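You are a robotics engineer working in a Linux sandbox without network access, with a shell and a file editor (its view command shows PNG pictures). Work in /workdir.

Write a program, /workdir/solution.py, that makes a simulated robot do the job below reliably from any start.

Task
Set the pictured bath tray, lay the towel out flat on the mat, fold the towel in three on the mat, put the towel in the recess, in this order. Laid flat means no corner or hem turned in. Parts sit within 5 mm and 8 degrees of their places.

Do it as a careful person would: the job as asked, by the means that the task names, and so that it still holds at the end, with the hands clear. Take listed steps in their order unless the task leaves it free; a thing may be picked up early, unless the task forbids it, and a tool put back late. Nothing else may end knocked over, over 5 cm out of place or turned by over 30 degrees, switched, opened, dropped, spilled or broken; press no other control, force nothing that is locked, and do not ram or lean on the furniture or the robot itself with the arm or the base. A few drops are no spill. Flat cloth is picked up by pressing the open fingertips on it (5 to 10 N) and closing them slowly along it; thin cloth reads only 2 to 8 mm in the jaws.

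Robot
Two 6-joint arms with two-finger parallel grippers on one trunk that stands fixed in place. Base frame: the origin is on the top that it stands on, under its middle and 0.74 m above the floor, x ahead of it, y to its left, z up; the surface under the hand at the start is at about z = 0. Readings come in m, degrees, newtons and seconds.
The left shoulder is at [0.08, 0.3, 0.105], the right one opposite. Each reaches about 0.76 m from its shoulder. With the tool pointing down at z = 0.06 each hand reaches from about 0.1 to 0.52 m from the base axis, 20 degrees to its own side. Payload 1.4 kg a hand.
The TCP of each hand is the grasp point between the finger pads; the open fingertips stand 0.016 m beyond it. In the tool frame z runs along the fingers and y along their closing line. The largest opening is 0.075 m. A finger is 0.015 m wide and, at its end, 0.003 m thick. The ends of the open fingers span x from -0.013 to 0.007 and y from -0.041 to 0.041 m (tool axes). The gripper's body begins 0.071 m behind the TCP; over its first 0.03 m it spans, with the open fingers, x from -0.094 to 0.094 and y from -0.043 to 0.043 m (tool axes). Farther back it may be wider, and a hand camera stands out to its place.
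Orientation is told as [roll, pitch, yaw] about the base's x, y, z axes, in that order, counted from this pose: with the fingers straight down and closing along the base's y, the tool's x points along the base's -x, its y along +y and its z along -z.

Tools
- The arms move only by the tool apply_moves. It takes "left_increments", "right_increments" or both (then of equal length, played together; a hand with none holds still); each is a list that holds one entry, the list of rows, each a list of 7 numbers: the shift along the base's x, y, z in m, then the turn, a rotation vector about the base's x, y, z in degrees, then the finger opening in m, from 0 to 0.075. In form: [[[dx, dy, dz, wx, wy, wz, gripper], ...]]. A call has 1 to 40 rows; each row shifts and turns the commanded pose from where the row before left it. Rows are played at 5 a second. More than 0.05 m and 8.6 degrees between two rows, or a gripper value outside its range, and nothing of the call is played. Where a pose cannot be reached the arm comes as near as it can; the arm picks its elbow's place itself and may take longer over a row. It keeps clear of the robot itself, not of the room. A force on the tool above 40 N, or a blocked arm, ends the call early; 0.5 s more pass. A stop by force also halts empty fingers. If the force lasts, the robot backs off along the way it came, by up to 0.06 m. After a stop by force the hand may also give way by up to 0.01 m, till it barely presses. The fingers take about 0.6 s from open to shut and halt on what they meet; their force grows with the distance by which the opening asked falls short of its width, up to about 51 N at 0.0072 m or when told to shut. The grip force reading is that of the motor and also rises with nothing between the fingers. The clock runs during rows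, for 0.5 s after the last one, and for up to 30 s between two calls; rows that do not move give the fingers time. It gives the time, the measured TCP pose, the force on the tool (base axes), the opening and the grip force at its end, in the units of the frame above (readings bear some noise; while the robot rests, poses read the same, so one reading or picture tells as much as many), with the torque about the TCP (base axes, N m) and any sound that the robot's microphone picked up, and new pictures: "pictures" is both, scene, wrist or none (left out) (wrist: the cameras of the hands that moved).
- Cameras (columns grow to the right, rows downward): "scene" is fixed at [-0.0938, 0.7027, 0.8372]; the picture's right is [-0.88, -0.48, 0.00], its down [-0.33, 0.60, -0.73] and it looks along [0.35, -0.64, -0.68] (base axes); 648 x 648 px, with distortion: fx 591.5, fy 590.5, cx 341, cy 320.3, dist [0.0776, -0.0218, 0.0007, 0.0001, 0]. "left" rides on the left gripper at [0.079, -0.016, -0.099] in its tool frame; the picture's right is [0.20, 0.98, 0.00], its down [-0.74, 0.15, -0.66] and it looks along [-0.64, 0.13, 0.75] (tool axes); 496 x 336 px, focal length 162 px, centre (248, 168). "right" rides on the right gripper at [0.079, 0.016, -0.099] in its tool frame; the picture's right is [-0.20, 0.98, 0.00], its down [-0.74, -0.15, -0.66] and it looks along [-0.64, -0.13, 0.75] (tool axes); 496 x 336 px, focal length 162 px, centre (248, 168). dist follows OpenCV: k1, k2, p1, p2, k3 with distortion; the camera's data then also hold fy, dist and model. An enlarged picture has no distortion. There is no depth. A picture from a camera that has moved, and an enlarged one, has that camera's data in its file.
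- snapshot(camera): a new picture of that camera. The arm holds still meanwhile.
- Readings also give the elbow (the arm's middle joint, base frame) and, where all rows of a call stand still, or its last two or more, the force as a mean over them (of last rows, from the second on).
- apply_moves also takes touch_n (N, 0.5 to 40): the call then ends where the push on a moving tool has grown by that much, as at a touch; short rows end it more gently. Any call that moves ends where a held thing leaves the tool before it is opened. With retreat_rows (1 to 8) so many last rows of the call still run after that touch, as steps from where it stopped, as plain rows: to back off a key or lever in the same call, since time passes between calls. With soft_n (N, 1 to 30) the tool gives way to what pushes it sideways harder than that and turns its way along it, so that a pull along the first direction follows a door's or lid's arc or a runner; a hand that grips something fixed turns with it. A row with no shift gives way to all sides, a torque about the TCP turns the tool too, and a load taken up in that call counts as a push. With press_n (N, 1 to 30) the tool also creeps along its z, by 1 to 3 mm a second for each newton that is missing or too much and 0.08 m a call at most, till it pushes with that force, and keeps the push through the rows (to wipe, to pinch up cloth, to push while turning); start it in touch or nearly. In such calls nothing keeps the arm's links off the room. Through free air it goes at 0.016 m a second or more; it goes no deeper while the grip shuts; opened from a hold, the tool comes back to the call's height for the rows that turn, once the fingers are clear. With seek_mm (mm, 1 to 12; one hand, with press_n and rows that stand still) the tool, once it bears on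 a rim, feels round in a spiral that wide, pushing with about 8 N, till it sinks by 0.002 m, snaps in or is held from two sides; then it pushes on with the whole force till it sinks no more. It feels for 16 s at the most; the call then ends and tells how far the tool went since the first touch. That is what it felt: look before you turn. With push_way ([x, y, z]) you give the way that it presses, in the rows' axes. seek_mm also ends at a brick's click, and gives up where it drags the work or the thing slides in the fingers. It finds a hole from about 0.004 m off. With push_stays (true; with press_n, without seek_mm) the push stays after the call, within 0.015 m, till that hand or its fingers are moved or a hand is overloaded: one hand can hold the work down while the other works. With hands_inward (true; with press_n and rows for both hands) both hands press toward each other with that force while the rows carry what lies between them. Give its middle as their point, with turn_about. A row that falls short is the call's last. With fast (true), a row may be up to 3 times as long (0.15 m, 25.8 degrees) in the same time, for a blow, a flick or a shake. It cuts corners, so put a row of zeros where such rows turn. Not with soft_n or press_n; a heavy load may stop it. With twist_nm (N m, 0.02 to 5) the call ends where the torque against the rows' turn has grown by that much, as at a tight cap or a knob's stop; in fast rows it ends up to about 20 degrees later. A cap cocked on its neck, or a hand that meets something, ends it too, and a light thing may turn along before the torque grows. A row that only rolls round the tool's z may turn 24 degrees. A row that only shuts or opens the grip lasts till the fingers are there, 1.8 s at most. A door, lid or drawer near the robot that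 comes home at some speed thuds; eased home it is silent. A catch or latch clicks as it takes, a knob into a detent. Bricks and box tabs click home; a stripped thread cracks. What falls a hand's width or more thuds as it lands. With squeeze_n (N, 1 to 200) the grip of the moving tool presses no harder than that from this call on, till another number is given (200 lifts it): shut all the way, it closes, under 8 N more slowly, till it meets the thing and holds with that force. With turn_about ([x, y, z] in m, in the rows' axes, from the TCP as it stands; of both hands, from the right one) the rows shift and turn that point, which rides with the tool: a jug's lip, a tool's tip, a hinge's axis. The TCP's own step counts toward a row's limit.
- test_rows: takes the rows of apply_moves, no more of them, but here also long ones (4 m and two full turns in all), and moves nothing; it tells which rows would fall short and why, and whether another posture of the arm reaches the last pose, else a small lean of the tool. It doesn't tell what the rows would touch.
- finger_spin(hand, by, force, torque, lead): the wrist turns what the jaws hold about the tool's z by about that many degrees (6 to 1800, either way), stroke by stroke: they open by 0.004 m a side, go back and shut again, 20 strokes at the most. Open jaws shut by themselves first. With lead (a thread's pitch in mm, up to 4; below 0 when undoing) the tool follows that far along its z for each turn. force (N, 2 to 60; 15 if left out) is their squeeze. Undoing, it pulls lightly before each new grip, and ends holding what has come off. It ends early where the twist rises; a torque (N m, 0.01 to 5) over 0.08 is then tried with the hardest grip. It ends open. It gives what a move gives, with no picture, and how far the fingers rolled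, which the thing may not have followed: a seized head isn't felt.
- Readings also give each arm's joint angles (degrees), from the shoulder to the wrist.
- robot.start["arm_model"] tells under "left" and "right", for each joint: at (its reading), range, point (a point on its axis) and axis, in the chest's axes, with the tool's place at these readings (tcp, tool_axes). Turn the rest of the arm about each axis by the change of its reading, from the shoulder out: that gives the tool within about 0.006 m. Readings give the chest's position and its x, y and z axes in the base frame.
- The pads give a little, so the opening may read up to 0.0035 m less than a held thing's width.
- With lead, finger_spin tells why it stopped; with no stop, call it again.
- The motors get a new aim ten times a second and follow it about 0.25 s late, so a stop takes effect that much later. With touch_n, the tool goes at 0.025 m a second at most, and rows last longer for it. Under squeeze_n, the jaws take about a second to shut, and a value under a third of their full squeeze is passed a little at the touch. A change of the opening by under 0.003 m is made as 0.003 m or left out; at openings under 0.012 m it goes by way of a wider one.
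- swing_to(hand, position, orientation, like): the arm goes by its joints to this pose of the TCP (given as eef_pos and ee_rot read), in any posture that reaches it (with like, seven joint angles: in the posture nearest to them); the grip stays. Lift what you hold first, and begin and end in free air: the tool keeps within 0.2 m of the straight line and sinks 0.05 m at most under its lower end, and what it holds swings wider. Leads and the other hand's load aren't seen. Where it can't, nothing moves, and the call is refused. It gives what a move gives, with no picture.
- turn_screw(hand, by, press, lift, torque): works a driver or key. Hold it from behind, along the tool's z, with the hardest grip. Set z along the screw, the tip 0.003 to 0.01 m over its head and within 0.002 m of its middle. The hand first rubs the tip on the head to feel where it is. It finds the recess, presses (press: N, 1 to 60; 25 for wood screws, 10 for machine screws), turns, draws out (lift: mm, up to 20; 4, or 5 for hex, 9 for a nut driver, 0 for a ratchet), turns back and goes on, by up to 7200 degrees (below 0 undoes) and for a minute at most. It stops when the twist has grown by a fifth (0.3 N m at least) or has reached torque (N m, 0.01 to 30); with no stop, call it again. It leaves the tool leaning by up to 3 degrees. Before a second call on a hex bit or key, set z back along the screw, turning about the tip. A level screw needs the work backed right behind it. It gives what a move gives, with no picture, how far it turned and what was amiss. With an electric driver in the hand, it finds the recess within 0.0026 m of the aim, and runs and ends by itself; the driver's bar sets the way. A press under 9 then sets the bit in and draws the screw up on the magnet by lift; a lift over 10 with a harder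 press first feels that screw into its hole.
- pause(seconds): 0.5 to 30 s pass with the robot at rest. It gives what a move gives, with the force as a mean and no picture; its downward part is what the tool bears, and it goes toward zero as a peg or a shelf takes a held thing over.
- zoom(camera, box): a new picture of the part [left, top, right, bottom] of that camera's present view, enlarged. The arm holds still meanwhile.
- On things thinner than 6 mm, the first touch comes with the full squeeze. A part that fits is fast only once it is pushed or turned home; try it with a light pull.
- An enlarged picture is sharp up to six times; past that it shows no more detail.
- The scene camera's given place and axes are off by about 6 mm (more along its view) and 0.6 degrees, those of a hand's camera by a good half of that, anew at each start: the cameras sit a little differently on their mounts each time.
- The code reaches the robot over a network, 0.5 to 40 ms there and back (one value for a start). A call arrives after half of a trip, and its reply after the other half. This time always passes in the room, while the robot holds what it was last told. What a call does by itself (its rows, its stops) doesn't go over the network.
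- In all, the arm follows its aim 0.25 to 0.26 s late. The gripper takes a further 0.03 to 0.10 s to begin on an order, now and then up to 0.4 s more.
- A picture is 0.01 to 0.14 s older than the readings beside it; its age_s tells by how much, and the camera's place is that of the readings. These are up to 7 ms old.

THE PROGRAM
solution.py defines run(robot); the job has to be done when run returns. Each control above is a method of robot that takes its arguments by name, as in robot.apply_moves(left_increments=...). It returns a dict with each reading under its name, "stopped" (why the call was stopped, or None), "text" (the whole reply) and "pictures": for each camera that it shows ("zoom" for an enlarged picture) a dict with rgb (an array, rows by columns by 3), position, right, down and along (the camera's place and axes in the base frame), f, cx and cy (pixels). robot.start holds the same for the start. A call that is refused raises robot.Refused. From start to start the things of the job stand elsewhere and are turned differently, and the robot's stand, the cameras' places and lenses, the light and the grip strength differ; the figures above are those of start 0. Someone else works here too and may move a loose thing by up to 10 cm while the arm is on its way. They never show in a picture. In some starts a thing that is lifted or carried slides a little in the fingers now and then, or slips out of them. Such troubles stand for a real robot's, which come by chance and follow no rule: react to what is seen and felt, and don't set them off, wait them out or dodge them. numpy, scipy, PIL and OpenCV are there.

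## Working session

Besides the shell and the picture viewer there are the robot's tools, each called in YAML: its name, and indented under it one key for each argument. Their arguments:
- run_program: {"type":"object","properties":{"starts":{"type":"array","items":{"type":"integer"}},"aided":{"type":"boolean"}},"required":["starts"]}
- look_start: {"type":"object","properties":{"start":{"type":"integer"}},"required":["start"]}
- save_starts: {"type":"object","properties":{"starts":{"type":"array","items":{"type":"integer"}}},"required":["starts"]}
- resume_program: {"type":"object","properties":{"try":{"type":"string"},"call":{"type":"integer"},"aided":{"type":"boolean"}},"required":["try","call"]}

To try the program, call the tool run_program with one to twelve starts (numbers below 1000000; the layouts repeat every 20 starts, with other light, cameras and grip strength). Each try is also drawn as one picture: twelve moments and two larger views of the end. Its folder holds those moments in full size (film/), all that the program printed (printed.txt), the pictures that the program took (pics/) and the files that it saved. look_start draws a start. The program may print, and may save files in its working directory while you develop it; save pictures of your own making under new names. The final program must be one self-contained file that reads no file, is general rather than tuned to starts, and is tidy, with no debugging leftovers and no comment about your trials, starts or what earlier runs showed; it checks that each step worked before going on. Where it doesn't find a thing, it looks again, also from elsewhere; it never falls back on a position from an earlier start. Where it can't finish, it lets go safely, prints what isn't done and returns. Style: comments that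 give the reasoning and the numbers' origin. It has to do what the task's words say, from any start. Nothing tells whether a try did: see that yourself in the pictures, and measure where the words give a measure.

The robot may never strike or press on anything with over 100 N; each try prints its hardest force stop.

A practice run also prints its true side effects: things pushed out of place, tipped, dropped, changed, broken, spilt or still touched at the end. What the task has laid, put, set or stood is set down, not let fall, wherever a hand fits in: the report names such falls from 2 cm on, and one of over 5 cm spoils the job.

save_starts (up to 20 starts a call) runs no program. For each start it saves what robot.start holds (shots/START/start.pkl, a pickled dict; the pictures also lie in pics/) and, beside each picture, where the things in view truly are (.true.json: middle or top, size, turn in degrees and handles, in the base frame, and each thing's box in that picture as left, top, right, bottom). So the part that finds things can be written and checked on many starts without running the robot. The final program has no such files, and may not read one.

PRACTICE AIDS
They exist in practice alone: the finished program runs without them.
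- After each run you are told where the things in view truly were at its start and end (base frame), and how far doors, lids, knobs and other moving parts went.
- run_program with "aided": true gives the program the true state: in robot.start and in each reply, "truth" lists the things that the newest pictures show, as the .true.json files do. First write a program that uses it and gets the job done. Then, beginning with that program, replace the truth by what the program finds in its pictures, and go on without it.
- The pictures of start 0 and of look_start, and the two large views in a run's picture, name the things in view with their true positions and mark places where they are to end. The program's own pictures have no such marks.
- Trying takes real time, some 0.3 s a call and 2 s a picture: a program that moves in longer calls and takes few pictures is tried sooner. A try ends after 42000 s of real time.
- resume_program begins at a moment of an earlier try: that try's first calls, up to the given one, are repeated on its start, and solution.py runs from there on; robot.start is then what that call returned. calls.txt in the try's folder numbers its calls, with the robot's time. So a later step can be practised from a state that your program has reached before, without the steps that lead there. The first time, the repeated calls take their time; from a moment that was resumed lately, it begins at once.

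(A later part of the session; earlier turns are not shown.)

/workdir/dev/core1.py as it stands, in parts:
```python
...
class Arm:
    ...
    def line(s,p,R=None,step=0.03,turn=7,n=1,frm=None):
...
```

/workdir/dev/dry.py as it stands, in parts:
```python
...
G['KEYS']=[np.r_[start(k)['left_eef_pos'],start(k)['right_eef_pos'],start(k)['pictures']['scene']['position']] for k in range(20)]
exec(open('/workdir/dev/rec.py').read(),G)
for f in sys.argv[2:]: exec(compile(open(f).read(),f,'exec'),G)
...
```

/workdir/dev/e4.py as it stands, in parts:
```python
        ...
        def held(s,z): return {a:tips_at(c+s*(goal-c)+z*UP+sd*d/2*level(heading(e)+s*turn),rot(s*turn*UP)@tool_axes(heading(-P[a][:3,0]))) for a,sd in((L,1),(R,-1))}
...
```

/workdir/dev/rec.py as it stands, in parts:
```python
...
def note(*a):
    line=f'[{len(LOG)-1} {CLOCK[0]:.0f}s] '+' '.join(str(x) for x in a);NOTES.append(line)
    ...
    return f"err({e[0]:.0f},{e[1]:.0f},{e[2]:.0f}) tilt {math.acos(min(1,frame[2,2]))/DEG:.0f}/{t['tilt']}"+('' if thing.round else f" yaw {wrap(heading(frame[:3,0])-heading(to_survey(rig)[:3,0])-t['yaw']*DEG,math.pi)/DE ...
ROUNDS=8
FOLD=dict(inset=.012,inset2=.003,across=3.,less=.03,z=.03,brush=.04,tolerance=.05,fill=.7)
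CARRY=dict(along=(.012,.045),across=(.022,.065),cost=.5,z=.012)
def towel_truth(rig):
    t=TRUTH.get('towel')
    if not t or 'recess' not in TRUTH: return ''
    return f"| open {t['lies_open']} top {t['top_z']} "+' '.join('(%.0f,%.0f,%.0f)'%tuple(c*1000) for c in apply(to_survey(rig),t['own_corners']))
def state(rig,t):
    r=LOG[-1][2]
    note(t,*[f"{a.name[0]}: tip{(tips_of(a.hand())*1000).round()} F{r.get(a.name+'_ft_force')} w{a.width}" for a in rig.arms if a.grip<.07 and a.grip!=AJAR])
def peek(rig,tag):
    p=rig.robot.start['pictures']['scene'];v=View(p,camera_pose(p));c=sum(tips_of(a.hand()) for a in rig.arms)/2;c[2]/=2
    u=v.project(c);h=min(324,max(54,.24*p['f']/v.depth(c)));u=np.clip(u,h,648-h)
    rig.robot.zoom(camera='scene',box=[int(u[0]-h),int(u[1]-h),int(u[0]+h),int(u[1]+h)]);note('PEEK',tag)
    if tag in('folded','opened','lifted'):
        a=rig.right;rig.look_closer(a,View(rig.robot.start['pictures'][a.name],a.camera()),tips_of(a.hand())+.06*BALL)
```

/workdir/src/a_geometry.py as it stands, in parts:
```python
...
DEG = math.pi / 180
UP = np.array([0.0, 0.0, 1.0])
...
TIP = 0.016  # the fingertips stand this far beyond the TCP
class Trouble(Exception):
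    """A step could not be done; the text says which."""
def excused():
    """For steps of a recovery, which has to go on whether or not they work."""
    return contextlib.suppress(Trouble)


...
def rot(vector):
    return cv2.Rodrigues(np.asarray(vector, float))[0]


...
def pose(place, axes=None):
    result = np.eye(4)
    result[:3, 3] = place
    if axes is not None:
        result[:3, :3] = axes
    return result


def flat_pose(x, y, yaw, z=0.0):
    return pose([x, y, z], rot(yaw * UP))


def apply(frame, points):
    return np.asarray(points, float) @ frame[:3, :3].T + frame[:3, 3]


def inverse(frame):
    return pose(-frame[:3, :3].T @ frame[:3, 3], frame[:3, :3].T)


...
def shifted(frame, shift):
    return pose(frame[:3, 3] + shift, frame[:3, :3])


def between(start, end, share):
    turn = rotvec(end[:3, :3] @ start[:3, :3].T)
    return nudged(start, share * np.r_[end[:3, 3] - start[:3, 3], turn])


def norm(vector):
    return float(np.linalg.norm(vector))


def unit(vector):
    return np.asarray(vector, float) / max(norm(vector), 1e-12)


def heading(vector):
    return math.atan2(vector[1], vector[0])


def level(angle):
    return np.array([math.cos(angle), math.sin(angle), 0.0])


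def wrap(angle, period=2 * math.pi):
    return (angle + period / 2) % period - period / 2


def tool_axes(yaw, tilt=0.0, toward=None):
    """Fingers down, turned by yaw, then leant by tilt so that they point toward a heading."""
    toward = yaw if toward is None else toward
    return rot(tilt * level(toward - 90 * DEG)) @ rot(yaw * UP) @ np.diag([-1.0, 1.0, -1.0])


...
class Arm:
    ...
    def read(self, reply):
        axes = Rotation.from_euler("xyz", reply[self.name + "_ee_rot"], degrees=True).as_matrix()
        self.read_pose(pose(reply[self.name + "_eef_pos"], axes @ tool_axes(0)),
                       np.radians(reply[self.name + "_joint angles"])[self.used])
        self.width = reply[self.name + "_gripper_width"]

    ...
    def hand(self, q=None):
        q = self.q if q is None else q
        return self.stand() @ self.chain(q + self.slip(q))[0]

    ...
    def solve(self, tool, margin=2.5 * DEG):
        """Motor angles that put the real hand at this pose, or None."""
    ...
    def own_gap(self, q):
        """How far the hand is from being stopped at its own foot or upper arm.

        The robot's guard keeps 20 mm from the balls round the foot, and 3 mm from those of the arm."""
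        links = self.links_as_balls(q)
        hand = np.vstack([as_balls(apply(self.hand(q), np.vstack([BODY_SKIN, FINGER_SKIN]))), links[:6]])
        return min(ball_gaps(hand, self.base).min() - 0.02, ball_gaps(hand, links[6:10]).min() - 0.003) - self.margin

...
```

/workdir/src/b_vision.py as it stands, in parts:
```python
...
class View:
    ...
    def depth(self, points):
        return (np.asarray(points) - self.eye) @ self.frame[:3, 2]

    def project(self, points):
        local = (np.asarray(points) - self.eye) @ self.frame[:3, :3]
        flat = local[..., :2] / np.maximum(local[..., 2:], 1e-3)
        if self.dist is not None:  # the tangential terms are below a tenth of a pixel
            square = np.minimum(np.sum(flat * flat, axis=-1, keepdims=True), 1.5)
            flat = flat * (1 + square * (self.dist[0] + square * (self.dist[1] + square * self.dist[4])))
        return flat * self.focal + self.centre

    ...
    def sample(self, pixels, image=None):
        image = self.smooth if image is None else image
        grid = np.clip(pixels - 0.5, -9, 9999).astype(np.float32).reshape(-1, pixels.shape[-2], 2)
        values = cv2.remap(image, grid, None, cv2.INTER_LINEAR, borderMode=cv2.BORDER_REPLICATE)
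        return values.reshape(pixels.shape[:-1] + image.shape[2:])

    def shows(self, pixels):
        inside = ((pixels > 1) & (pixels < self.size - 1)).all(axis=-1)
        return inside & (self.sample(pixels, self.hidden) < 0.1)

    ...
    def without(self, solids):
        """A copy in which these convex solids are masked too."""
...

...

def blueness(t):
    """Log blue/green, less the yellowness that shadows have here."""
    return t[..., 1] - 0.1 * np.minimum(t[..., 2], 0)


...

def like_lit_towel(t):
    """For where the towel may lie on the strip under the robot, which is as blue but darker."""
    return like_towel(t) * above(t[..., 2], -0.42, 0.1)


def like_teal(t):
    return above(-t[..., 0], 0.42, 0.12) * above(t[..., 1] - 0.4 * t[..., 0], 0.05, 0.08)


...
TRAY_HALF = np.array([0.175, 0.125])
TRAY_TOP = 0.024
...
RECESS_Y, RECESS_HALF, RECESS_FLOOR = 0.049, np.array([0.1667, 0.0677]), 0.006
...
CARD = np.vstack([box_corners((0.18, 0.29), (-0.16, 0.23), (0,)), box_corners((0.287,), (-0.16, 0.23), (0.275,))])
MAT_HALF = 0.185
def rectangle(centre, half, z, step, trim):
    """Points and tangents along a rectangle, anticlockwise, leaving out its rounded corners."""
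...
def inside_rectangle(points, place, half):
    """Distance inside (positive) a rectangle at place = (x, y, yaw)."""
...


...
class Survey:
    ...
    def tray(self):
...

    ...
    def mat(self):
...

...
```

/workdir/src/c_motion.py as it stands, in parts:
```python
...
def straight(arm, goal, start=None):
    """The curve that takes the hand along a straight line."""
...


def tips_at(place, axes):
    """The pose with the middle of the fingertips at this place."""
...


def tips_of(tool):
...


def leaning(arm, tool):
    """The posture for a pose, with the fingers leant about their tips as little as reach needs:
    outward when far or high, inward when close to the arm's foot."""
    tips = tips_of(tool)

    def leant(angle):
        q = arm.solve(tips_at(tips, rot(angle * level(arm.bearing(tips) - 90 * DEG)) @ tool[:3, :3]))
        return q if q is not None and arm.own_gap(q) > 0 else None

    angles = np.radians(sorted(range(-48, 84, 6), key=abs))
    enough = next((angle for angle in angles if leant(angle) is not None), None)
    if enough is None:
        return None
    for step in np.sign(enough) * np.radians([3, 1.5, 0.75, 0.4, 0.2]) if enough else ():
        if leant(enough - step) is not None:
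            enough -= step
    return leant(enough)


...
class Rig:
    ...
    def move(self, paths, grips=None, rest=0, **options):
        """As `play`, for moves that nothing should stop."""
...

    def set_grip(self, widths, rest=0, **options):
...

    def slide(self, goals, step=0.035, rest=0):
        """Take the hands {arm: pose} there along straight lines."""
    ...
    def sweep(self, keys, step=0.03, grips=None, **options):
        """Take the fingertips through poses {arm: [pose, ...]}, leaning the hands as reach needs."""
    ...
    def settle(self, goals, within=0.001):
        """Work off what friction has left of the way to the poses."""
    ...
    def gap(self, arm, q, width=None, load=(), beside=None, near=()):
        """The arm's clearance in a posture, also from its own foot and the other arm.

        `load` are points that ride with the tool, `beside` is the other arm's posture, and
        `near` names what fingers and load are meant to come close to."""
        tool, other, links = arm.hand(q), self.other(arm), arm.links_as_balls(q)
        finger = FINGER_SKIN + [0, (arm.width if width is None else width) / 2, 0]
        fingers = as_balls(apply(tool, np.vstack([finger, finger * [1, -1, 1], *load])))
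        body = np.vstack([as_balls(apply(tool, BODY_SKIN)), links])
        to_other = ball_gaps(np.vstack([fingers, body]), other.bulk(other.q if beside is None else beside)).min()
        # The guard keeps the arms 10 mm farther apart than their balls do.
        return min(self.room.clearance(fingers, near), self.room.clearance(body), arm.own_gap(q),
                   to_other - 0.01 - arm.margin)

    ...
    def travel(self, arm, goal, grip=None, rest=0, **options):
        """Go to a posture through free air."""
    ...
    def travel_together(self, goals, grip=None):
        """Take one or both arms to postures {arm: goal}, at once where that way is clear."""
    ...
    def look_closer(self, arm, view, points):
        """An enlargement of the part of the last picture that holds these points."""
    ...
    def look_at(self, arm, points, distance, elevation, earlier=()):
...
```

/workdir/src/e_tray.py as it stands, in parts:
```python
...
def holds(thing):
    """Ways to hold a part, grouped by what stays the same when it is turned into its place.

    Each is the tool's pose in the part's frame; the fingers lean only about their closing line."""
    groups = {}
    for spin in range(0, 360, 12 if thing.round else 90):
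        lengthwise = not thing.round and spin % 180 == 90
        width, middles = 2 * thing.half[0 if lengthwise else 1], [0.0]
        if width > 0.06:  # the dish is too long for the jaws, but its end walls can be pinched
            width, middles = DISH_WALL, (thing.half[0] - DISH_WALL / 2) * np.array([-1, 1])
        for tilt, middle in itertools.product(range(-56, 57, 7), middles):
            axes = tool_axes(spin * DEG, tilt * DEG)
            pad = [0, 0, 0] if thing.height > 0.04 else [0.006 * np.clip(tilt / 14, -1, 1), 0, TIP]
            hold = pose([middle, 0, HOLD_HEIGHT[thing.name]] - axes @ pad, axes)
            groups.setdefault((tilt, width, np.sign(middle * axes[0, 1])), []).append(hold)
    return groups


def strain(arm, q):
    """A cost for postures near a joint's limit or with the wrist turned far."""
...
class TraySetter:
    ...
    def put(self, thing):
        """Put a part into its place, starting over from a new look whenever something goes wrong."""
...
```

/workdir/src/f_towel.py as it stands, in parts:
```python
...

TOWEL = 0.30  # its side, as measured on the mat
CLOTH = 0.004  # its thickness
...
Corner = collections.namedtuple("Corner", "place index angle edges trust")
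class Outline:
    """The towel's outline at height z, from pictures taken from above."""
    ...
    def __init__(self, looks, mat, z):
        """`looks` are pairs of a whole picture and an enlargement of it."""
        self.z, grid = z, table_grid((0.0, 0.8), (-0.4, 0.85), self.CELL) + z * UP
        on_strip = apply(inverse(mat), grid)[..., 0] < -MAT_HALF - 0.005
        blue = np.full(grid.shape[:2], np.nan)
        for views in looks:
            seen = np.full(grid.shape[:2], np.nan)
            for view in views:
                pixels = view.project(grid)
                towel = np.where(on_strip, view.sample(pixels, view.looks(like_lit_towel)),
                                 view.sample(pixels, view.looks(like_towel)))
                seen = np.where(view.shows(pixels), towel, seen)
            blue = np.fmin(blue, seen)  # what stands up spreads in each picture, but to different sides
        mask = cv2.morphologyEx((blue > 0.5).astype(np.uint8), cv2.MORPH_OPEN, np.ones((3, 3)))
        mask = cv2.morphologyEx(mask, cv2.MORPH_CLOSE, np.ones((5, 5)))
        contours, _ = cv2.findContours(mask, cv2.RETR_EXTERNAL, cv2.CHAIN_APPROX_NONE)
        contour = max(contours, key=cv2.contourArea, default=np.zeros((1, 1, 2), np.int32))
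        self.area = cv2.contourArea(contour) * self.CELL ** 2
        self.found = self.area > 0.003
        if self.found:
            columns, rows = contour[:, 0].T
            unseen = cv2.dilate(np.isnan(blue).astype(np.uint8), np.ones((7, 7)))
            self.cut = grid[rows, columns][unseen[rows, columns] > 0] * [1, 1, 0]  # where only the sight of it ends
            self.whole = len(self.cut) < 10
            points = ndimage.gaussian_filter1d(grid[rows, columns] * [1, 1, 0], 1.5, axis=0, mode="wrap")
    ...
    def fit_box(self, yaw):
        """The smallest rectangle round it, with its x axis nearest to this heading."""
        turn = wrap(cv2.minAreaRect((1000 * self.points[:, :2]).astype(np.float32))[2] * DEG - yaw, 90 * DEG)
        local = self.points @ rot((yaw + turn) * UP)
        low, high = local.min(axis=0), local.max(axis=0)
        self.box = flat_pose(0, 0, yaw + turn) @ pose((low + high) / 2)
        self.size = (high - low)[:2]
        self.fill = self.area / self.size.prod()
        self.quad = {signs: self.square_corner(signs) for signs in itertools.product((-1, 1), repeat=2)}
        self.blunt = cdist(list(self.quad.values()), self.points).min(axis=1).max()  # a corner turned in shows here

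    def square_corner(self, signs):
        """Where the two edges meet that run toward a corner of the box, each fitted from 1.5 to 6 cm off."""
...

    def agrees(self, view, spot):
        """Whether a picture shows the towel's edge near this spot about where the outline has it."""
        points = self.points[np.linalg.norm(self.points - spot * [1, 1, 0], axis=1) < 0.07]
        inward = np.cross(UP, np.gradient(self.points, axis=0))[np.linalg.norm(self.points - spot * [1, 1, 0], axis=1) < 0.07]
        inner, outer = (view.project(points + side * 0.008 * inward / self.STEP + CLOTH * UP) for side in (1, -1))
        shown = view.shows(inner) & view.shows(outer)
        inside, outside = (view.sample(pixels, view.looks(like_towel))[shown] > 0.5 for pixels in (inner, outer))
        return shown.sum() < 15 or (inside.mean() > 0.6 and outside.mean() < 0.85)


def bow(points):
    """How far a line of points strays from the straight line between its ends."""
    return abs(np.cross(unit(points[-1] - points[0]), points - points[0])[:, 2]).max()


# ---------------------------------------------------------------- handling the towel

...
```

View /workdir/v/s.png

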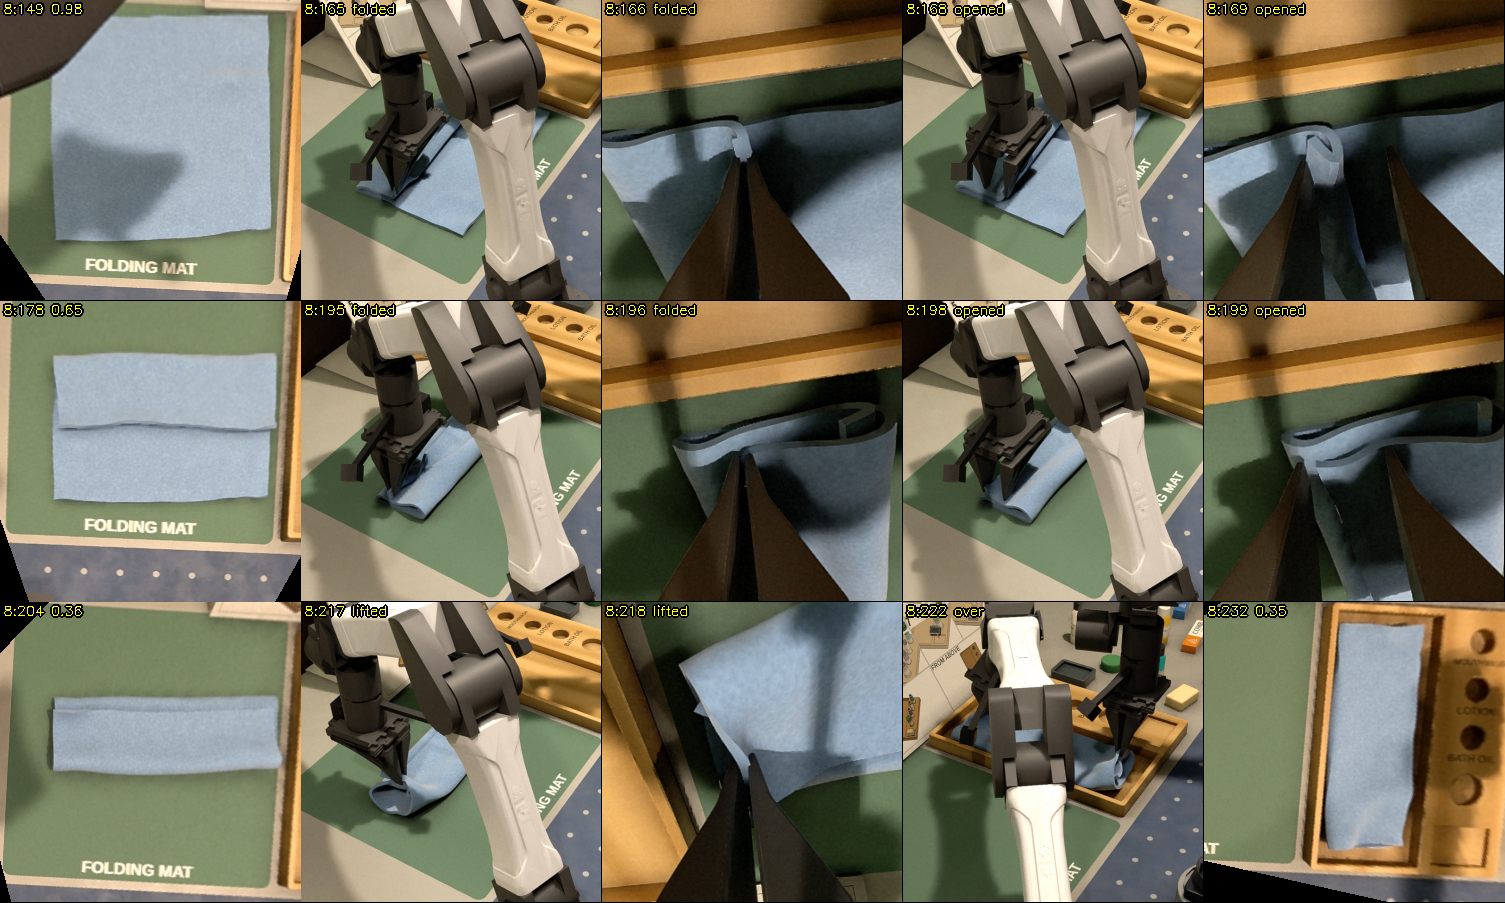

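```bash
cd /workdir; cp src/f_towel.py dev/f_towel_011.txt; python3 - <<'E'
import re
p='/workdir/src/f_towel.py';s=open(p).read()
head=s[:s.index('# ---------------------------------------------------------------- handling the towel')]
head=head.replace('TOWEL = 0.30  # its side, as measured on the mat','TOWEL = 0.295  # its side, as measured on the mat')
head=head.replace('''                pixels = view.project(grid)
                towel = np.where(on_strip, view.sample(pixels, view.looks(like_lit_towel)),
                                 view.sample(pixels, view.looks(like_towel)))
                seen = np.where(view.shows(pixels), towel, seen)
''','''                pixels = view.project(grid)
                shown = view.shows(pixels)
                towel, light = (view.sample(pixels, view.looks(look)) for look in (like_towel, lightness))
                # The strip that the robot stands on is as blue as the towel, but darker by a third or more.
                sure = light[shown & ~on_strip & (towel > 0.5)]
                towel *= ~on_strip | (light > (np.median(sure) if len(sure) else 0.0) - 0.22)
                seen = np.where(shown, towel, seen)
''')
head=head.replace('''        contours, _ = cv2.findContours(mask, cv2.RETR_EXTERNAL, cv2.CHAIN_APPROX_NONE)
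''','''        patches = cv2.connectedComponents(mask)[1]
        largest = np.bincount(patches[~on_strip & (mask > 0)], minlength=1).argmax()
        contours, _ = cv2.findContours(mask * (patches == largest), cv2.RETR_EXTERNAL, cv2.CHAIN_APPROX_NONE)
''')
head=head.replace('''        self.blunt = cdist(list(self.quad.values()), self.points).min(axis=1).max()  # a corner turned in shows here
''','''        self.blunt = cdist(list(self.quad.values()), self.points).min(axis=1).max()  # a corner turned in shows here
        self.shortest = min(norm(self.quad[x, y] - self.quad[-y, x]) for x, y in self.quad)  # and a wrinkled hem here
''')
a=head.index('    def agrees(');b=head.index('def bow(')
head=head[:a]+'''    def hem_corner(self, signs):
        """A corner of a towel that lies about square."""
        place = self.quad[signs]
        edges = [unit(self.quad[other] - place) for other in ((-signs[0], signs[1]), (signs[0], -signs[1]))]
        return Corner(place, None, 90 * DEG, edges, 1.0)

    def agrees(self, view):
        """Whether a picture shows the towel's edge about where the outline has it; deep shade hides much of it."""
        inward = np.cross(UP, np.gradient(self.points, axis=0)) / self.STEP
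        inner, outer = (view.project(self.points + side * 0.01 * inward + self.z * UP) for side in (1, -1))
        shown = view.shows(inner) & view.shows(outer) & (view.depth(self.points) > 0.05)
        inside, outside = (view.sample(pixels, view.looks(like_towel))[shown] > 0.5 for pixels in (inner, outer))
        return shown.sum() < 60 or np.mean(inside & ~outside) > 0.25


'''+head[b:]
open(p,'w').write(head+'''# ---------------------------------------------------------------- pinching the towel

PINCH = 0.034  # the opening from which the fingers gather a ridge of cloth
RIDGE = 0.006  # what that ridge then reads
DOWN = [0, 0, -1]
# Out of the cameras' way, with the hands above all that stands on the table (degrees).
REST = {"left": (-35, -15, 90, 80, 90, 0), "right": (0, -15, 90, 80, 90, 0)}

# A way to pinch: its cost, the spot between the fingertips, the heading of the closing line,
# the opening, and how steeply the closing line rises along its heading.
Pinch = collections.namedtuple("Pinch", "cost spot closing opening slope", defaults=[0.0])


def corner_pinches(corner, toward, opening):
    """Ways to pinch a corner, the hem toward this place being the one that is to be held.

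    Flat cloth buckles best when the fingers close along a hem; a curled point is gripped across."""
    hem, side = sorted(corner.edges, key=lambda edge: -edge @ (toward - corner.place))
    if corner.angle < 68 * DEG:
        middle = unit(hem + side)
        spot = corner.place + np.clip(0.012 / math.tan(corner.angle / 2), 0.022, 0.036) * opening / PINCH * middle
        return [Pinch(0.0, spot, heading(middle) + 90 * DEG, opening), Pinch(0.9, spot, heading(middle), opening)]
    return [Pinch(cost, corner.place + (opening / 2 + 0.005) * along + 0.015 * other, heading(along), opening)
            for cost, along, other in ((0.0, hem, side), (0.5, side, hem))]


def yaw_of(tool):
    """The yaw of a tool whose closing line is about level."""
    return heading(tool[:3, 1]) - 90 * DEG


def upright(tool, z, shift=0.0):
    """The tool with its fingers straight down, and their tips shifted and at this height."""
    return tips_at((tips_of(tool) + shift) * [1, 1, 0] + z * UP, tool_axes(yaw_of(tool)))


class ClothHands:
    """Both hands' ways of looking at cloth, pinching it, carrying it and letting it go.

    A plan is {arm: (pose, pinch)}. A stage is {arm: pose}, and stages are passed in their order."""

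    def __init__(self, rig):
        self.rig, self.mat = rig, rig.survey.mat
        self.arms = self.left, self.right = rig.arms
        self.sides = {self.left: 1, self.right: -1}
        self.expected = apply(self.mat, [0, 2 * MAT_HALF, 0])  # where to look first: beside the mat
        self.misses, self.doubted = 0, False
        self.last, self.failed = [], []  # the poses of the last pinch, and of those that led to trouble

    @property
    def opening(self):
        """After a miss, every other pinch gathers more cloth."""
        return PINCH if self.misses % 2 == 0 else 0.048

    def rest(self, arm):
        return np.radians(REST[arm.name])

    def floor(self, place):
        """The height of what the cloth lies on at a place."""
        local = apply(inverse(self.rig.survey.tray), place)[:2]
        if (abs(local - [0, RECESS_Y]) < RECESS_HALF - 0.012).all():
            return RECESS_FLOOR
        return TRAY_TOP if (abs(local) < TRAY_HALF + 0.012).all() else 0.0

    def look(self, z=CLOTH):
        """The towel's outline. It looks again from other sides while a part is hidden, and elsewhere if it sees none."""
        rig, arm = self.rig, self.left
        places = [apply(self.mat, place) for place in ([0, 0, 0], [0, 0.45, 0], [0, -0.25, 0], [-0.15, 0.2, 0], [0.1, 0.6, 0])]
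        covers = [apply(rig.survey.tray, CARD), *(thing.corners() for thing in rig.room.things.values())]
        if abs(self.right.q - self.rest(self.right)).max() > 3 * DEG:
            rig.travel(self.right, self.rest(self.right))
        looks = []
        for _ in range(10):
            rim = rectangle((0, 0), (0.17, 0.17), 0.0, 0.085, 0.0)[:, :3]
            view = rig.look_at(arm, self.expected + rim, 0.42, 85 * DEG, [view for view, _ in looks])
            looks.append([each.without(covers) for each in (view, rig.look_closer(arm, view, self.expected + 1.15 * rim))])
            outline = Outline(looks, rig.survey.mat, z)
            if outline.found:
                self.expected = outline.middle
                if outline.whole or len(looks) == 3:
                    note('TOWEL', view.fitted, len(looks), outline.whole, round(outline.area / TOWEL ** 2, 3), 'size', outline.size, 'fill', round(outline.fill, 3), 'blunt', round(outline.blunt, 4), 'short', round(outline.shortest, 3), 'at', outline.box[:2, 3], round(heading(outline.box[:3, 0]) / DEG), towel_truth(rig))
                    return outline
            elif places:
                self.expected, looks = places.pop(0), []
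        raise Trouble("the towel was not found")

    # -- planning

    def pinch_poses(self, arm, pinches):
        """(cost, pose, pinch) for the ways in which an arm can do these pinches, the cheapest first.

        Both fingertips must bear on the table, so the hand leans only about its closing line."""
        options = []
        for pinch, side, off in itertools.product(pinches, (-90, 90), (0, -12, 12, -24, 24)):
            for tilt in sorted(range(-44, 45, 4), key=abs):
                axes = tool_axes(pinch.closing + (side + off) * DEG, tilt * DEG)
                axes = rot(pinch.slope * level(pinch.closing - 90 * DEG)) @ axes
                tool = pose(pinch.spot + self.floor(pinch.spot) * UP - axes @ bearing_edge(tilt * DEG), axes)
                low, high = (arm.solve(shifted(tool, z * UP), 5 * DEG) for z in (-0.01, 0.03))
                if low is not None and high is not None and min(arm.own_gap(low), arm.own_gap(high)) > 0.003:
                    if self.rig.gap(arm, high, pinch.opening, beside=self.rest(self.rig.other(arm))) > 0.003:
                        repeats = sum(norm((tool - old)[:3] * [1, 1, 1, 10]) < 0.4 for old in self.failed)
                        cost = pinch.cost + abs(off) / 30 + (tilt / 35) ** 2 + strain(arm, low) / 2 + repeats
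                        options.append((cost, tool, pinch))
                    break
        return sorted(options, key=lambda option: option[0])

    def clear(self, stages):
        """Whether the arms reach all these stages, and keep clear of the room and of each other there."""
        for stage in stages:
            postures = {arm: leaning(arm, tool) for arm, tool in stage.items()}
            if any(q is None for q in postures.values()):
                return False
            for arm, q in postures.items():
                other = self.rig.other(arm)
                near = ("table", "tray") if self.floor(tips_of(stage[arm])) else ("table",)
                if self.rig.gap(arm, q, PINCH, beside=postures.get(other, self.rest(other)), near=near) < 0:
                    return False
        return True

    def plan(self, pinches, judge):
        """The cheapest way for the hands to do one of their pinches {arm: pinches} and go on from there.

        judge(tools) gives the cost of going on, and its stages. Returns cost and plan, or infinity and None."""
        ranked = []
        for options in itertools.product(*(self.pinch_poses(arm, pinches[arm])[:12] for arm in pinches)):
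            tools = {arm: option[1] for arm, option in zip(pinches, options)}
            cost, later = judge(tools)
            hovers = {arm: shifted(tool, 0.1 * UP) for arm, tool in tools.items()}
            ranked.append((cost + sum(option[0] for option in options), options, [tools, hovers, *later[::-1]]))
        for cost, options, stages in sorted(ranked, key=lambda entry: entry[0])[:40]:
            if self.clear(stages):
                return cost, {arm: option[1:] for arm, option in zip(pinches, options)}
        return math.inf, None

    # -- doing

    @staticmethod
    def giving_way(tools, gathered):
        """How far each of two hands has to shift as it closes, so that its inner finger stays put."""
        middle = np.mean([tips_of(tool) for tool in tools.values()], axis=0)
        return {arm: gathered[arm] / 2 * (unit(middle - tips_of(tool)) @ tool[:3, 1]) * tool[:3, 1]
                for arm, tool in tools.items()}

    def stroke(self, shifts, widths, **options):
        """Work the fingers through these openings {arm: five of them} while the hands shift."""
        paths = {arm: [straight(arm, shifted(arm.hand(), shift))(share) for share in np.linspace(0.2, 1, 5)]
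                 for arm, shift in shifts.items()}
        self.rig.move({arm: [q for q in path if q is not None] for arm, path in paths.items()}, widths, **options)

    def pinch(self, plan, outline):
        """Pinch up the cloth as planned. Returns the hands' poses."""
        rig, tools = self.rig, {arm: tool for arm, (tool, _) in plan.items()}
        self.last = list(tools.values())
        note('pinch', {a.name: (p.spot[:2], round(yaw_of(T) / DEG), round(math.acos(-T[2, 2]) / DEG), p.cost, p.opening) for a, (T, p) in plan.items()})
        rig.travel_together({arm: leaning(arm, shifted(tools[arm], 0.1 * UP)) if arm in plan else self.rest(arm)
                             for arm in self.arms})
        rig.set_grip({arm: pinch.opening for arm, (_, pinch) in plan.items()})
        # A fresh overview has just confirmed a towel that was doubted, so it is not doubted twice running.
        self.doubted = not any([outline.agrees(rig.look(arm)) for arm in plan]) and not self.doubted
        if self.doubted:
            self.last = []
            raise Trouble("the towel is no longer where it was")
        rig.sweep({arm: [shifted(tool, 0.03 * UP)] for arm, tool in tools.items()})
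        low = {arm: shifted(tool, (outline.z + 0.007) * UP) for arm, tool in tools.items()}
        rig.slide(low)
        rig.settle(low, 0.002)
        rig.move({arm: [] for arm in plan}, rest=9, press_n=7, push_way=DOWN)
        state(rig, 'pressed')
        self.stroke(self.giving_way(tools, {arm: pinch.opening - RIDGE for arm, (_, pinch) in plan.items()}),
                    {arm: np.linspace(0.8, 0, 5) * pinch.opening for arm, (_, pinch) in plan.items()},
                    squeeze_n=200, press_n=7, push_way=DOWN)
        state(rig, 'shut')
        self.check_hold(plan)
        return {arm: tips_at(tips_of(arm.hand()), tool[:3, :3]) for arm, tool in tools.items()}

    def check_hold(self, arms):
        if min(arm.width for arm in arms) < 0.0015:
            self.misses += 1
            raise Trouble("the fingers have no hold on the towel")

    def haul(self, stages, step=0.025):
        """Pass the stages with the cloth in the fingers."""
        self.rig.sweep({arm: [stage[arm] for stage in stages] for arm in stages[0]}, step)
        self.check_hold(stages[0])

    def release(self, plan, stage, smooth=False):
        """Let go at this stage, giving the cloth back the room that the pinch took, and rise.

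        To smooth it, the fingers bear on it lightly as they open, which undoes the pinch's ridge."""
        rig, press = self.rig, {"press_n": 4, "push_way": DOWN} if smooth else {}
        rig.settle({arm: arm.hand(leaning(arm, tool)) for arm, tool in stage.items()}, 0.002)
        if smooth:
            rig.move({arm: [] for arm in plan}, rest=4, **press)
        state(rig, 'down')
        widths = {arm: np.linspace(RIDGE, pinch.opening + 0.005 * smooth, 6)[1:] for arm, (_, pinch) in plan.items()}
        self.stroke(self.giving_way({arm: arm.hand() for arm in plan}, {arm: RIDGE - widths[arm][-1] for arm in plan}),
                    widths, **press)
        state(rig, 'released')
        self.rise(plan)

    def rise(self, arms):
        self.rig.sweep({arm: [shifted(arm.hand(), (z - tips_of(arm.hand())[2]) * UP) for z in (0.06, 0.12)] for arm in arms})

    def recover(self, trouble):
        """Put down whatever cloth is still held, open the fingers and raise the hands."""
        print(f"Trying again: {trouble}.")
        note('TROUBLE', trouble)
        self.failed, self.last = self.failed[-6:] + self.last, []
        holding = [arm for arm in self.arms if arm.grip < RIDGE and arm.width > 0.0015]
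        for arms in (holding, holding[:1], holding[1:]):  # together if that can be done
            lows = {arm: self.floor(tips_of(arm.hand())) + 0.015 for arm in arms}
            lows = {arm: [upright(arm.hand(), z)] for arm, z in lows.items() if tips_of(arm.hand())[2] > z + 0.012}
            if lows:
                with excused():
                    self.rig.sweep(lows, 0.025)
        for arm in self.arms:
            if tips_of(arm.hand())[2] < 0.11 or arm in holding:
                with excused():
                    self.rig.set_grip({arm: max(arm.grip, PINCH)}, rest=1)
                    self.rise([arm])


# ---------------------------------------------------------------- spreading, folding and carrying

class TowelHandler(ClothHands):
    """Spreads the towel, folds it and carries it to the recess, judging each step by its outline."""

    def __init__(self, rig):
        super().__init__(rig)
        # Of the room that the mat leaves round the towel, 25 mm are used to bring it where both arms reach best.
        self.target = self.mat @ pose(np.clip(apply(inverse(self.mat), [0.355, 0.06, 0]), -0.025, [0, 0.02, 0]))

    def drag(self, outline, routes):
        """Pull the towel by a corner along the first possible route (places on the mat), so that it unrolls."""
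        for route in routes:
            stops = apply(self.mat, [[x, y, 0.04] for x, y in route])
            way, options = unit((stops[-1] - outline.middle) * [1, 1, 0]), []

            def stages(tools, stops=stops):
                (arm, tool), = tools.items()
                keys = [upright(tool, self.floor(tips_of(tool)) + 0.04)]
                for stop in stops:
                    bearing = arm.bearing(stop)
                    keys.append(tips_at(stop, tool_axes(bearing + np.clip(wrap(yaw_of(tool) - bearing), -1.3, 1.3))))
                return [{arm: key} for key in (*keys, upright(keys[-1], 0.008))]

            for corner, arm in itertools.product(outline.corners(), self.arms):
                lead = unit(corner.place - outline.middle) @ way
                options.append((2.5 * (1 - corner.trust) + 3 * (1 - lead) + (arm is self.right), corner, arm))
            best = (math.inf, None)
            for cost, corner, arm in sorted(options, key=lambda option: option[0]):
                if cost < best[0] and self.sides[arm] * apply(inverse(self.mat), corner.place)[1] > -0.2:
                    extra, plan = self.plan({arm: corner_pinches(corner, outline.middle, self.opening)},
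                                            lambda tools: (0, stages(tools)))
                    best = min(best, (cost + extra, plan), key=lambda entry: entry[0])
            if best[1]:
                keys = stages(self.pinch(best[1], outline))
                self.haul(keys[:1])
                self.haul(keys[1:])
                self.release(best[1], keys[-1], smooth=True)
                self.expected = stops[-1] * [1, 1, 0] - 0.17 * way
                return
        raise Trouble("no corner of the towel is in reach")

    def lay_stages(self, tools, side, span, insets, reach=TOWEL / 2):
        """From the pinch up to the hang (three stages) and on to a hem that lies `reach` beyond the
        target's middle on this side (1: far). Insets tell how far inside its corner each hand holds.

        The hands sink on an arc within the cloth's length, and tow it only at the end, which draws it smooth."""
        across = tips_of(tools[self.left]) - tips_of(tools[self.right])
        turn = wrap(heading(self.target[:3, 1]) - heading(across))
        # A short span leaves it open on which side the rest hangs, so it keeps away from the tray.
        middle = (insets[self.right][1] - insets[self.left][1]) / 2 + max((TOWEL - span) / 2 - 0.04, 0)
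        # The towel must hang clear of the card at the far side; the arms' feet bound the near side.
        start = 0.14 if side < 0 else max(-0.175, 0.195 - self.target[0, 3])
        keys, twist = {}, 0.0
        for arm in self.arms:
            yaw = np.clip(wrap(yaw_of(tools[arm]) + turn), *sorted(self.sides[arm] * np.radians([-100, 50])))
            twist += abs(wrap(yaw_of(tools[arm]) + turn - yaw))
            end = side * (reach - insets[arm][0])
            profile = [(0.6 * start, 0.34), (start, 0.3)]
            profile += [(start + (end - start) * (share + 0.1 * math.sin(math.pi * share)), 0.29 - 0.275 * share)
                        for share in np.linspace(0.15, 1, 6)]
            keys[arm] = [upright(tools[arm], 0.05)] + [
                tips_at(apply(self.target, [x, middle + self.sides[arm] * span / 2, z]), tool_axes(yaw))
                for x, z in (*profile, (end, 0.007))]
        centre = sum(tips_of(key) for arm in self.arms for key in keys[arm][:2]) / 4
        for arm in self.arms:  # halfway up, the hem has made half of its turn
            place = centre + self.sides[arm] * span / 2 * level(heading(across) + turn / 2)
            keys[arm].insert(1, tips_at(place, between(*keys[arm][:2], 0.5)[:3, :3]))
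        return [dict(zip(self.arms, poses)) for poses in zip(*keys.values())], twist

    def plan_lay(self, outline, trailing):
        """The best pair of corners by which to hang the towel up and lay it out, or None.

        `trailing` is the side on which the last lay has left the hem that hung freely."""
        corners, pairs = outline.corners(), []
        for one, other in itertools.permutations(corners, 2):
            across, hem = one.place - other.place, outline.hem(one, other)
            if not 0.13 < norm(across) < TOWEL + 0.03 or across @ self.target[:3, 1] < -0.2 * norm(across):
                continue
            # Neighbouring corners are a hem's length apart along the outline, and no other lies between.
            worth = one.trust * other.trust * np.interp(norm(across), (0.13, 0.29), (0.35, 1))
            worth *= np.interp(len(hem) * outline.STEP, (0.2, 0.285, 0.34, 0.5), (0.5, 1, 1, 0.35))
            for corner in corners:
                if cdist([corner.place], hem[5:-5]).min() == 0:
                    worth *= 1 - 0.7 * corner.trust
            taut = bow(hem) < 0.012 and norm(across) > TOWEL - 0.015
            side = 1 if np.cross(across, outline.middle - one.place)[2] > 0 else -1
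            cost = -2 * math.log(worth) - taut - 1.5 * (side == trailing)
            pairs.append((cost, one, other, side, taut))
        best = (math.inf, None)
        for cost, one, other, side, taut in sorted(pairs, key=lambda pair: pair[0])[:8]:
            def judge(tools, side=side):
                span = norm(tips_of(tools[self.left]) - tips_of(tools[self.right])) - 0.02
                stages, twist = self.lay_stages(tools, side, span, dict.fromkeys(self.arms, (0.015, 0)))
                return 1.5 * twist, stages

            if cost < best[0]:
                extra, plan = self.plan({self.left: corner_pinches(one, other.place, self.opening),
                                         self.right: corner_pinches(other, one.place, self.opening)}, judge)
                note('  pair', one.place[:2], round(one.angle / DEG), round(one.trust, 2), other.place[:2], round(other.angle / DEG), round(other.trust, 2), side, taut, round(cost, 1), round(extra, 1))
                if cost + 0.6 * extra < best[0]:
                    best = (cost + 0.6 * extra, (plan, {self.left: one.place, self.right: other.place}, side, taut))
        return best[1]

    def lay(self, outline, plan, corners, side, taut):
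        """Hang the towel up by two corners, so that its folds fall out, and lay it out on the mat."""
        along, insets = unit(corners[self.left] - corners[self.right]), {}
        for arm, (tool, pinch) in plan.items():  # the cloth leaves the pinch at the inner finger
            ways = np.array([side * np.cross(UP, along), -self.sides[arm] * along])
            inset = ways @ (pinch.spot - corners[arm]) + (pinch.opening - RIDGE) / 2 * abs(ways @ tool[:3, 1])
            insets[arm] = np.clip(inset, 0.01, 0.045)
        tools = self.pinch(plan, outline)
        span = norm(tips_of(tools[self.left]) - tips_of(tools[self.right]))
        stages, _ = self.lay_stages(tools, side, span, insets)
        self.haul(stages[:1])
        self.haul(stages[1:3], 0.03)
        state(self.rig, 'up')
        if not taut:  # the left hand pulls lightly till the hem between the hands is straight
            self.rig.move({self.left: []}, rest=20, press_n=2.5, push_way=self.target[:3, 1].tolist())
            state(self.rig, 'taut')
            self.check_hold(plan)
            span = norm(tips_of(self.left.hand()) - tips_of(self.right.hand())) - 0.004
        for reach in TOWEL / 2 + np.array([0.024, 0.012, 0.0]):  # the farther it is towed, the smoother it lies
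            stages, _ = self.lay_stages(tools, side, span, insets, reach)
            if self.clear(stages[-2:]):
                break
        note('span', round(span, 3), taut, side, reach)
        peek(self.rig, 'hang')
        self.haul(stages[3:])
        self.release(plan, stages[-1], smooth=True)
        self.expected = self.target[:3, 3]

    def tow(self, outline):
        """Draw a nearly flat towel smooth and onto the target, by the hem that has more room before it."""
        side = -1 if apply(inverse(self.target), outline.middle)[0] > 0 else 1
        corners = {arm: outline.hem_corner((side, self.sides[arm])) for arm in self.arms}
        way, hem = side * outline.box[:3, 0], (corners[self.left].place + corners[self.right].place) / 2
        # The pleats take up what the towel's length falls short; 12 mm more set the far hem moving.
        run = max(TOWEL - outline.size[0] + 0.012, TOWEL / 2 - (hem - self.target[:3, 3]) @ way)
        slack = np.clip(TOWEL - 0.006 - norm(corners[self.left].place - corners[self.right].place), 0, 0.03)

        def stages(tools):
            return [{arm: upright(tool, z, share * (run * way + self.sides[arm] * SPREAD['slack'] * slack / 2 * outline.box[:3, 1]))
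                     for arm, tool in tools.items()} for share, z in ((0, 0.02), (0.7, 0.025), (1, 0.015), (1, 0.007))]

        _, plan = self.plan({arm: corner_pinches(corner, hem, self.opening) for arm, corner in corners.items()},
                            lambda tools: (0, stages(tools)))
        if plan is None:
            raise Trouble("the hem to be towed is out of reach")
        note('tow', side, round(run, 3), round(slack, 3))
        keys = stages(self.pinch(plan, outline))
        self.haul(keys, 0.012)
        self.release(plan, keys[-1], smooth=True)

    def lies_square(self, outline):
        """Whether the outline is about the whole square, with every corner out, in line with the mat."""
        aside = abs(apply(inverse(self.rig.survey.mat), outline.points)[:, 1]).max()
        askew = abs(wrap(heading(outline.box[:3, 0]) - heading(self.mat[:3, 0])))
        return outline.area > 0.84 * TOWEL ** 2 and outline.blunt < 0.008 and aside < MAT_HALF and askew < 12 * DEG

    def is_flat(self, outline):
        """Whether the towel lies wholly on the mat, with nothing turned in and no more than a ripple.

        The least that stays turned in is about 15 mm: that takes 5 % off the area, or 10 mm off a corner."""
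        on_mat = inside_rectangle(outline.points, self.rig.survey.places[3:], np.full(2, MAT_HALF)).min() > 0
        smooth = outline.area > SPREAD['area'] * TOWEL ** 2 and outline.shortest > TOWEL - SPREAD['short'] and outline.blunt < 0.006
        return self.lies_square(outline) and on_mat and smooth

    def spread(self):
        """Work the towel till it lies flat on the mat, with both hems in reach. Returns its outline."""
        trailing, tows, areas = -1, 0, []
        for rounds_left in range(SPREAD['rounds'], -1, -1):
            outline = self.look()
            if self.is_flat(outline) and all(self.plan_fold(outline, side, 0.16)[0] for side in (1, -1)):
                return outline
            if rounds_left == 0:
                raise Trouble("the towel could not be laid out flat")
            aside = apply(inverse(self.target), outline.middle)[1]
            away = norm(outline.middle - self.target[:3, 3]) > 0.17
            stuck = len(areas) >= 3 and outline.area < 1.03 * max(areas[-3:-1]) and outline.area < 0.85 * TOWEL ** 2
            try:
                if self.lies_square(outline) and tows < 2:
                    tows += 1
                    self.tow(outline)
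                elif not away and not stuck and (lay := self.plan_lay(outline, trailing)):
                    tows, areas = 0, [*areas, outline.area]
                    self.lay(outline, *lay)
                    trailing = -lay[2]
                else:
                    # Coming along the mat's diagonal, the towel trails with its sides along the mat's.
                    s, trailing, areas = np.sign(aside), 0, []
                    onto = [[(-0.06, 0.06 * s), (0.115, -0.135 * s)], [(0, -0.12 * s)], [(0, -0.04 * s)]]
                    self.drag(outline, onto if away else [[(-0.03, 0.42)], [(0.08, 0.25)]])
            except Trouble as trouble:
                self.recover(trouble)

    # -- folding and carrying

    def plan_fold(self, outline, side, run):
        """A plan to take the far (1) or near (-1) hem over the towel by this much, and its stages.

        The fingers close across the hem, the outer one starting just off it: that stands the hem up
        between them, whereas a ridge along it would fall back as a pleat."""
        way = -side * outline.box[:3, 0]
        corners = {arm: outline.quad[side, self.sides[arm]] for arm in self.arms}
        hem = sum(corners.values()) / 2

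        def stages(tools):
            return [{arm: upright(tool, z, (share * run - (tips_of(tool) - corners[arm]) @ way) * way) for arm, tool in tools.items()}
                    for share, z in ((0.2, 0.04), (0.42, 0.07), (0.65, 0.07), (0.87, 0.05), (1, outline.z + FOLD['z']))]

        pinches = {arm: [Pinch(0.0, corner + 0.021 * unit(hem - corner) + (self.opening / 2 - FOLD['off']) * way, heading(way), self.opening)]
                   for arm, corner in corners.items()}
        return self.plan(pinches, lambda tools: (0, stages(tools)))[1], stages

    def fold(self, outline, tolerance):
        """Fold the far third in and the near third over it. Returns the outline.

        Each fold is left 3 to 6 mm wide of a third, as it has to go round the layers inside it."""
        for side, width, layers in ((1, 0.2, 2), (-1, 0.104, 3)):
            before = outline.size[0]
            for _ in range(4):
                # The fingers hold about 25 mm of cloth, which falls out ahead; the bend uses up some more.
                run = 2 * (outline.size[0] - width) - FOLD['less'] - 0.004 * (layers - 1)
                try:
                    plan, stages = self.plan_fold(outline, side, run)
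                    if plan is None:
                        raise Trouble("the hem to be folded is out of reach")
                    note('fold', side, round(run, 3))
                    keys = stages(self.pinch(plan, outline))
                    self.haul(keys, 0.02)
                    peek(self.rig, 'folded')
                    self.release(plan, keys[-1])
                except Trouble as trouble:
                    self.recover(trouble)
                outline = self.look(layers * CLOTH)
                if abs(outline.size[0] - before) > 0.012 or outline.fill < 0.93:  # else it is untouched
                    break
            if not self.is_strip(outline, width, tolerance):
                raise Trouble("a fold did not come out straight")
        return outline

    @staticmethod
    def is_strip(outline, width, tolerance):
        """Whether the outline is a neat rectangle of the towel's length and of this width."""
        length = outline.size.max()
        return (abs(length - TOWEL - 0.004) < 1.5 * tolerance and abs(outline.area / TOWEL - width + 0.003) < tolerance
                and outline.size.min() < width + 1.5 * tolerance)

    def carry(self, outline):
        """Take the folded towel by both ends and lay it lengthwise into the recess."""
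        rig, best = self.rig, (math.inf, None, None)
        lengthwise = 0 if outline.size[1] > outline.size[0] else 90
        for spin, turn in itertools.product((lengthwise, lengthwise + 180), (90, -90)):
            box, goal = outline.box @ flat_pose(0, 0, spin * DEG), rig.survey.tray @ flat_pose(0, RECESS_Y, turn * DEG)
            if box[1, 1] < -0.5 or box[:3, 1] @ goal[:3, 1] < -0.5:  # the arms would cross
                continue
            # The outer finger starts off the end and lower than the inner one, to gather all the layers.
            pinches = {arm: [Pinch(0.0, apply(box, [0, self.sides[arm] * (outline.size.max() / 2 - CARRY['inset']), 0]),
                                   heading(-self.sides[arm] * box[:3, 1]), CARRY['opening'], CARRY['slope'] * DEG)] for arm in self.arms}

            def stages(tools, box=box, goal=goal):
                heights = [(0, 0.05), *((share, 0.085) for share in np.linspace(0.1, 1, 6)), (1, 0.05), (1, RECESS_FLOOR + CARRY['z'])]
                return [{arm: between(box, goal, share) @ inverse(box) @ upright(tool, z) for arm, tool in tools.items()}
                        for share, z in heights]

            cost, plan = self.plan(pinches, lambda tools: (0, stages(tools)))
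            if plan:  # hands that need not lean at the end lay it down the best
                ends = stages({arm: tool for arm, (tool, _) in plan.items()})[-1]
                cost += sum((1 + arm.hand(leaning(arm, end))[2, 2]) * 8 for arm, end in ends.items())
                note('  carry', turn, round(cost, 1))
                best = min(best, (cost, plan, stages), key=lambda entry: entry[0])
        _, plan, stages = best
        if plan is None:
            raise Trouble("the folded towel is out of reach")
        keys = stages(self.pinch(plan, outline))
        self.haul(keys[:1], 0.015)
        peek(rig, 'lifted')
        self.haul(keys[1:-1])
        for arm in plan:
            rig.look(arm)  # the tray's edges correct the arm's model for this posture
        self.haul(keys[-1:], 0.012)
        self.release(plan, keys[-1])
        self.expected = apply(rig.survey.tray, [0, RECESS_Y, 0])

    def in_recess(self, outline):
        local = apply(inverse(self.rig.survey.tray), outline.points)[:, :2]
        return (abs(local - [0, RECESS_Y]) < RECESS_HALF + 0.001).all()

    def stow(self, outline, tolerance):
        """Carry the folded towel till it lies in the recess, and still lies folded there."""
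        for _ in range(4):
            try:
                self.carry(outline)
            except Trouble as trouble:
                self.recover(trouble)
            outline = self.look(self.floor(self.expected) + 3 * CLOTH)
            if not self.is_strip(outline, 0.106, tolerance + 0.004):
                raise Trouble("the folds have come apart")
            if self.in_recess(outline):
                return
        raise Trouble("the towel does not go into the recess")

    def work(self):
        """All three steps; where one comes out badly, the towel is spread out anew, and judged a little less strictly."""
        for tolerance in FOLD['tolerances']:
            outline = self.spread()
            note('FLAT')
            try:
                outline = self.fold(outline, tolerance)
                note('FOLDED')
                return self.stow(outline, tolerance)
            except Trouble as trouble:
                self.recover(trouble)
        raise Trouble("the towel could not be folded and put into the recess")
''')

p='/workdir/src/b_vision.py';s=open(p).read()
a=s.index('def like_lit_towel');b=s.index('def like_teal')
s=s[:a]+s[b:]
s=s.replace('''def blueness(t):''','''def lightness(t):
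    return t[..., 2]


def blueness(t):''')
open(p,'w').write(s)

p='/workdir/src/c_motion.py';s=open(p).read()
s=s.replace('''        # The guard keeps the arms 10 mm farther apart than their balls do.''','''        # The guard keeps the arms up to 20 mm farther apart than these balls do.''').replace('to_other - 0.01 - arm.margin','to_other - 0.022 - arm.margin')
s=s.replace('''        q = arm.solve(tips_at(tips, rot(angle * level(arm.bearing(tips) - 90 * DEG)) @ tool[:3, :3]))''','''        q = arm.solve(tips_at(tips, rot(angle * level(arm.bearing(tips) - 90 * DEG)) @ tool[:3, :3]), 4.5 * DEG)''')
s=s.replace('''def leaning(arm, tool):''','''def bearing_edge(tilt):
    """The point of the fingertips (tool frame) that bears on a level top; a lean brings their edge down."""
    return np.array([0.006 * np.clip(tilt / (14 * DEG), -1, 1), 0, TIP])


def leaning(arm, tool):''')
open(p,'w').write(s)
p='/workdir/src/e_tray.py';s=open(p).read()
s=s.replace('''else [0.006 * np.clip(tilt / 14, -1, 1), 0, TIP]''','''else bearing_edge(tilt * DEG)''')
open(p,'w').write(s)
p='/workdir/dev/rec.py';s=open(p).read()
a=s.index('ROUNDS=8');b=s.index('def towel_truth')
s=s[:a]+'''SPREAD=dict(rounds=10,area=.968,short=.018,slack=1.)
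FOLD=dict(off=.008,less=.025,z=.013,tolerances=(.012,.016))
CARRY=dict(inset=.012,opening=.045,slope=12,z=.012)
'''+s[b:]
open(p,'w').write(s)
E
```

```text
(no output)
```

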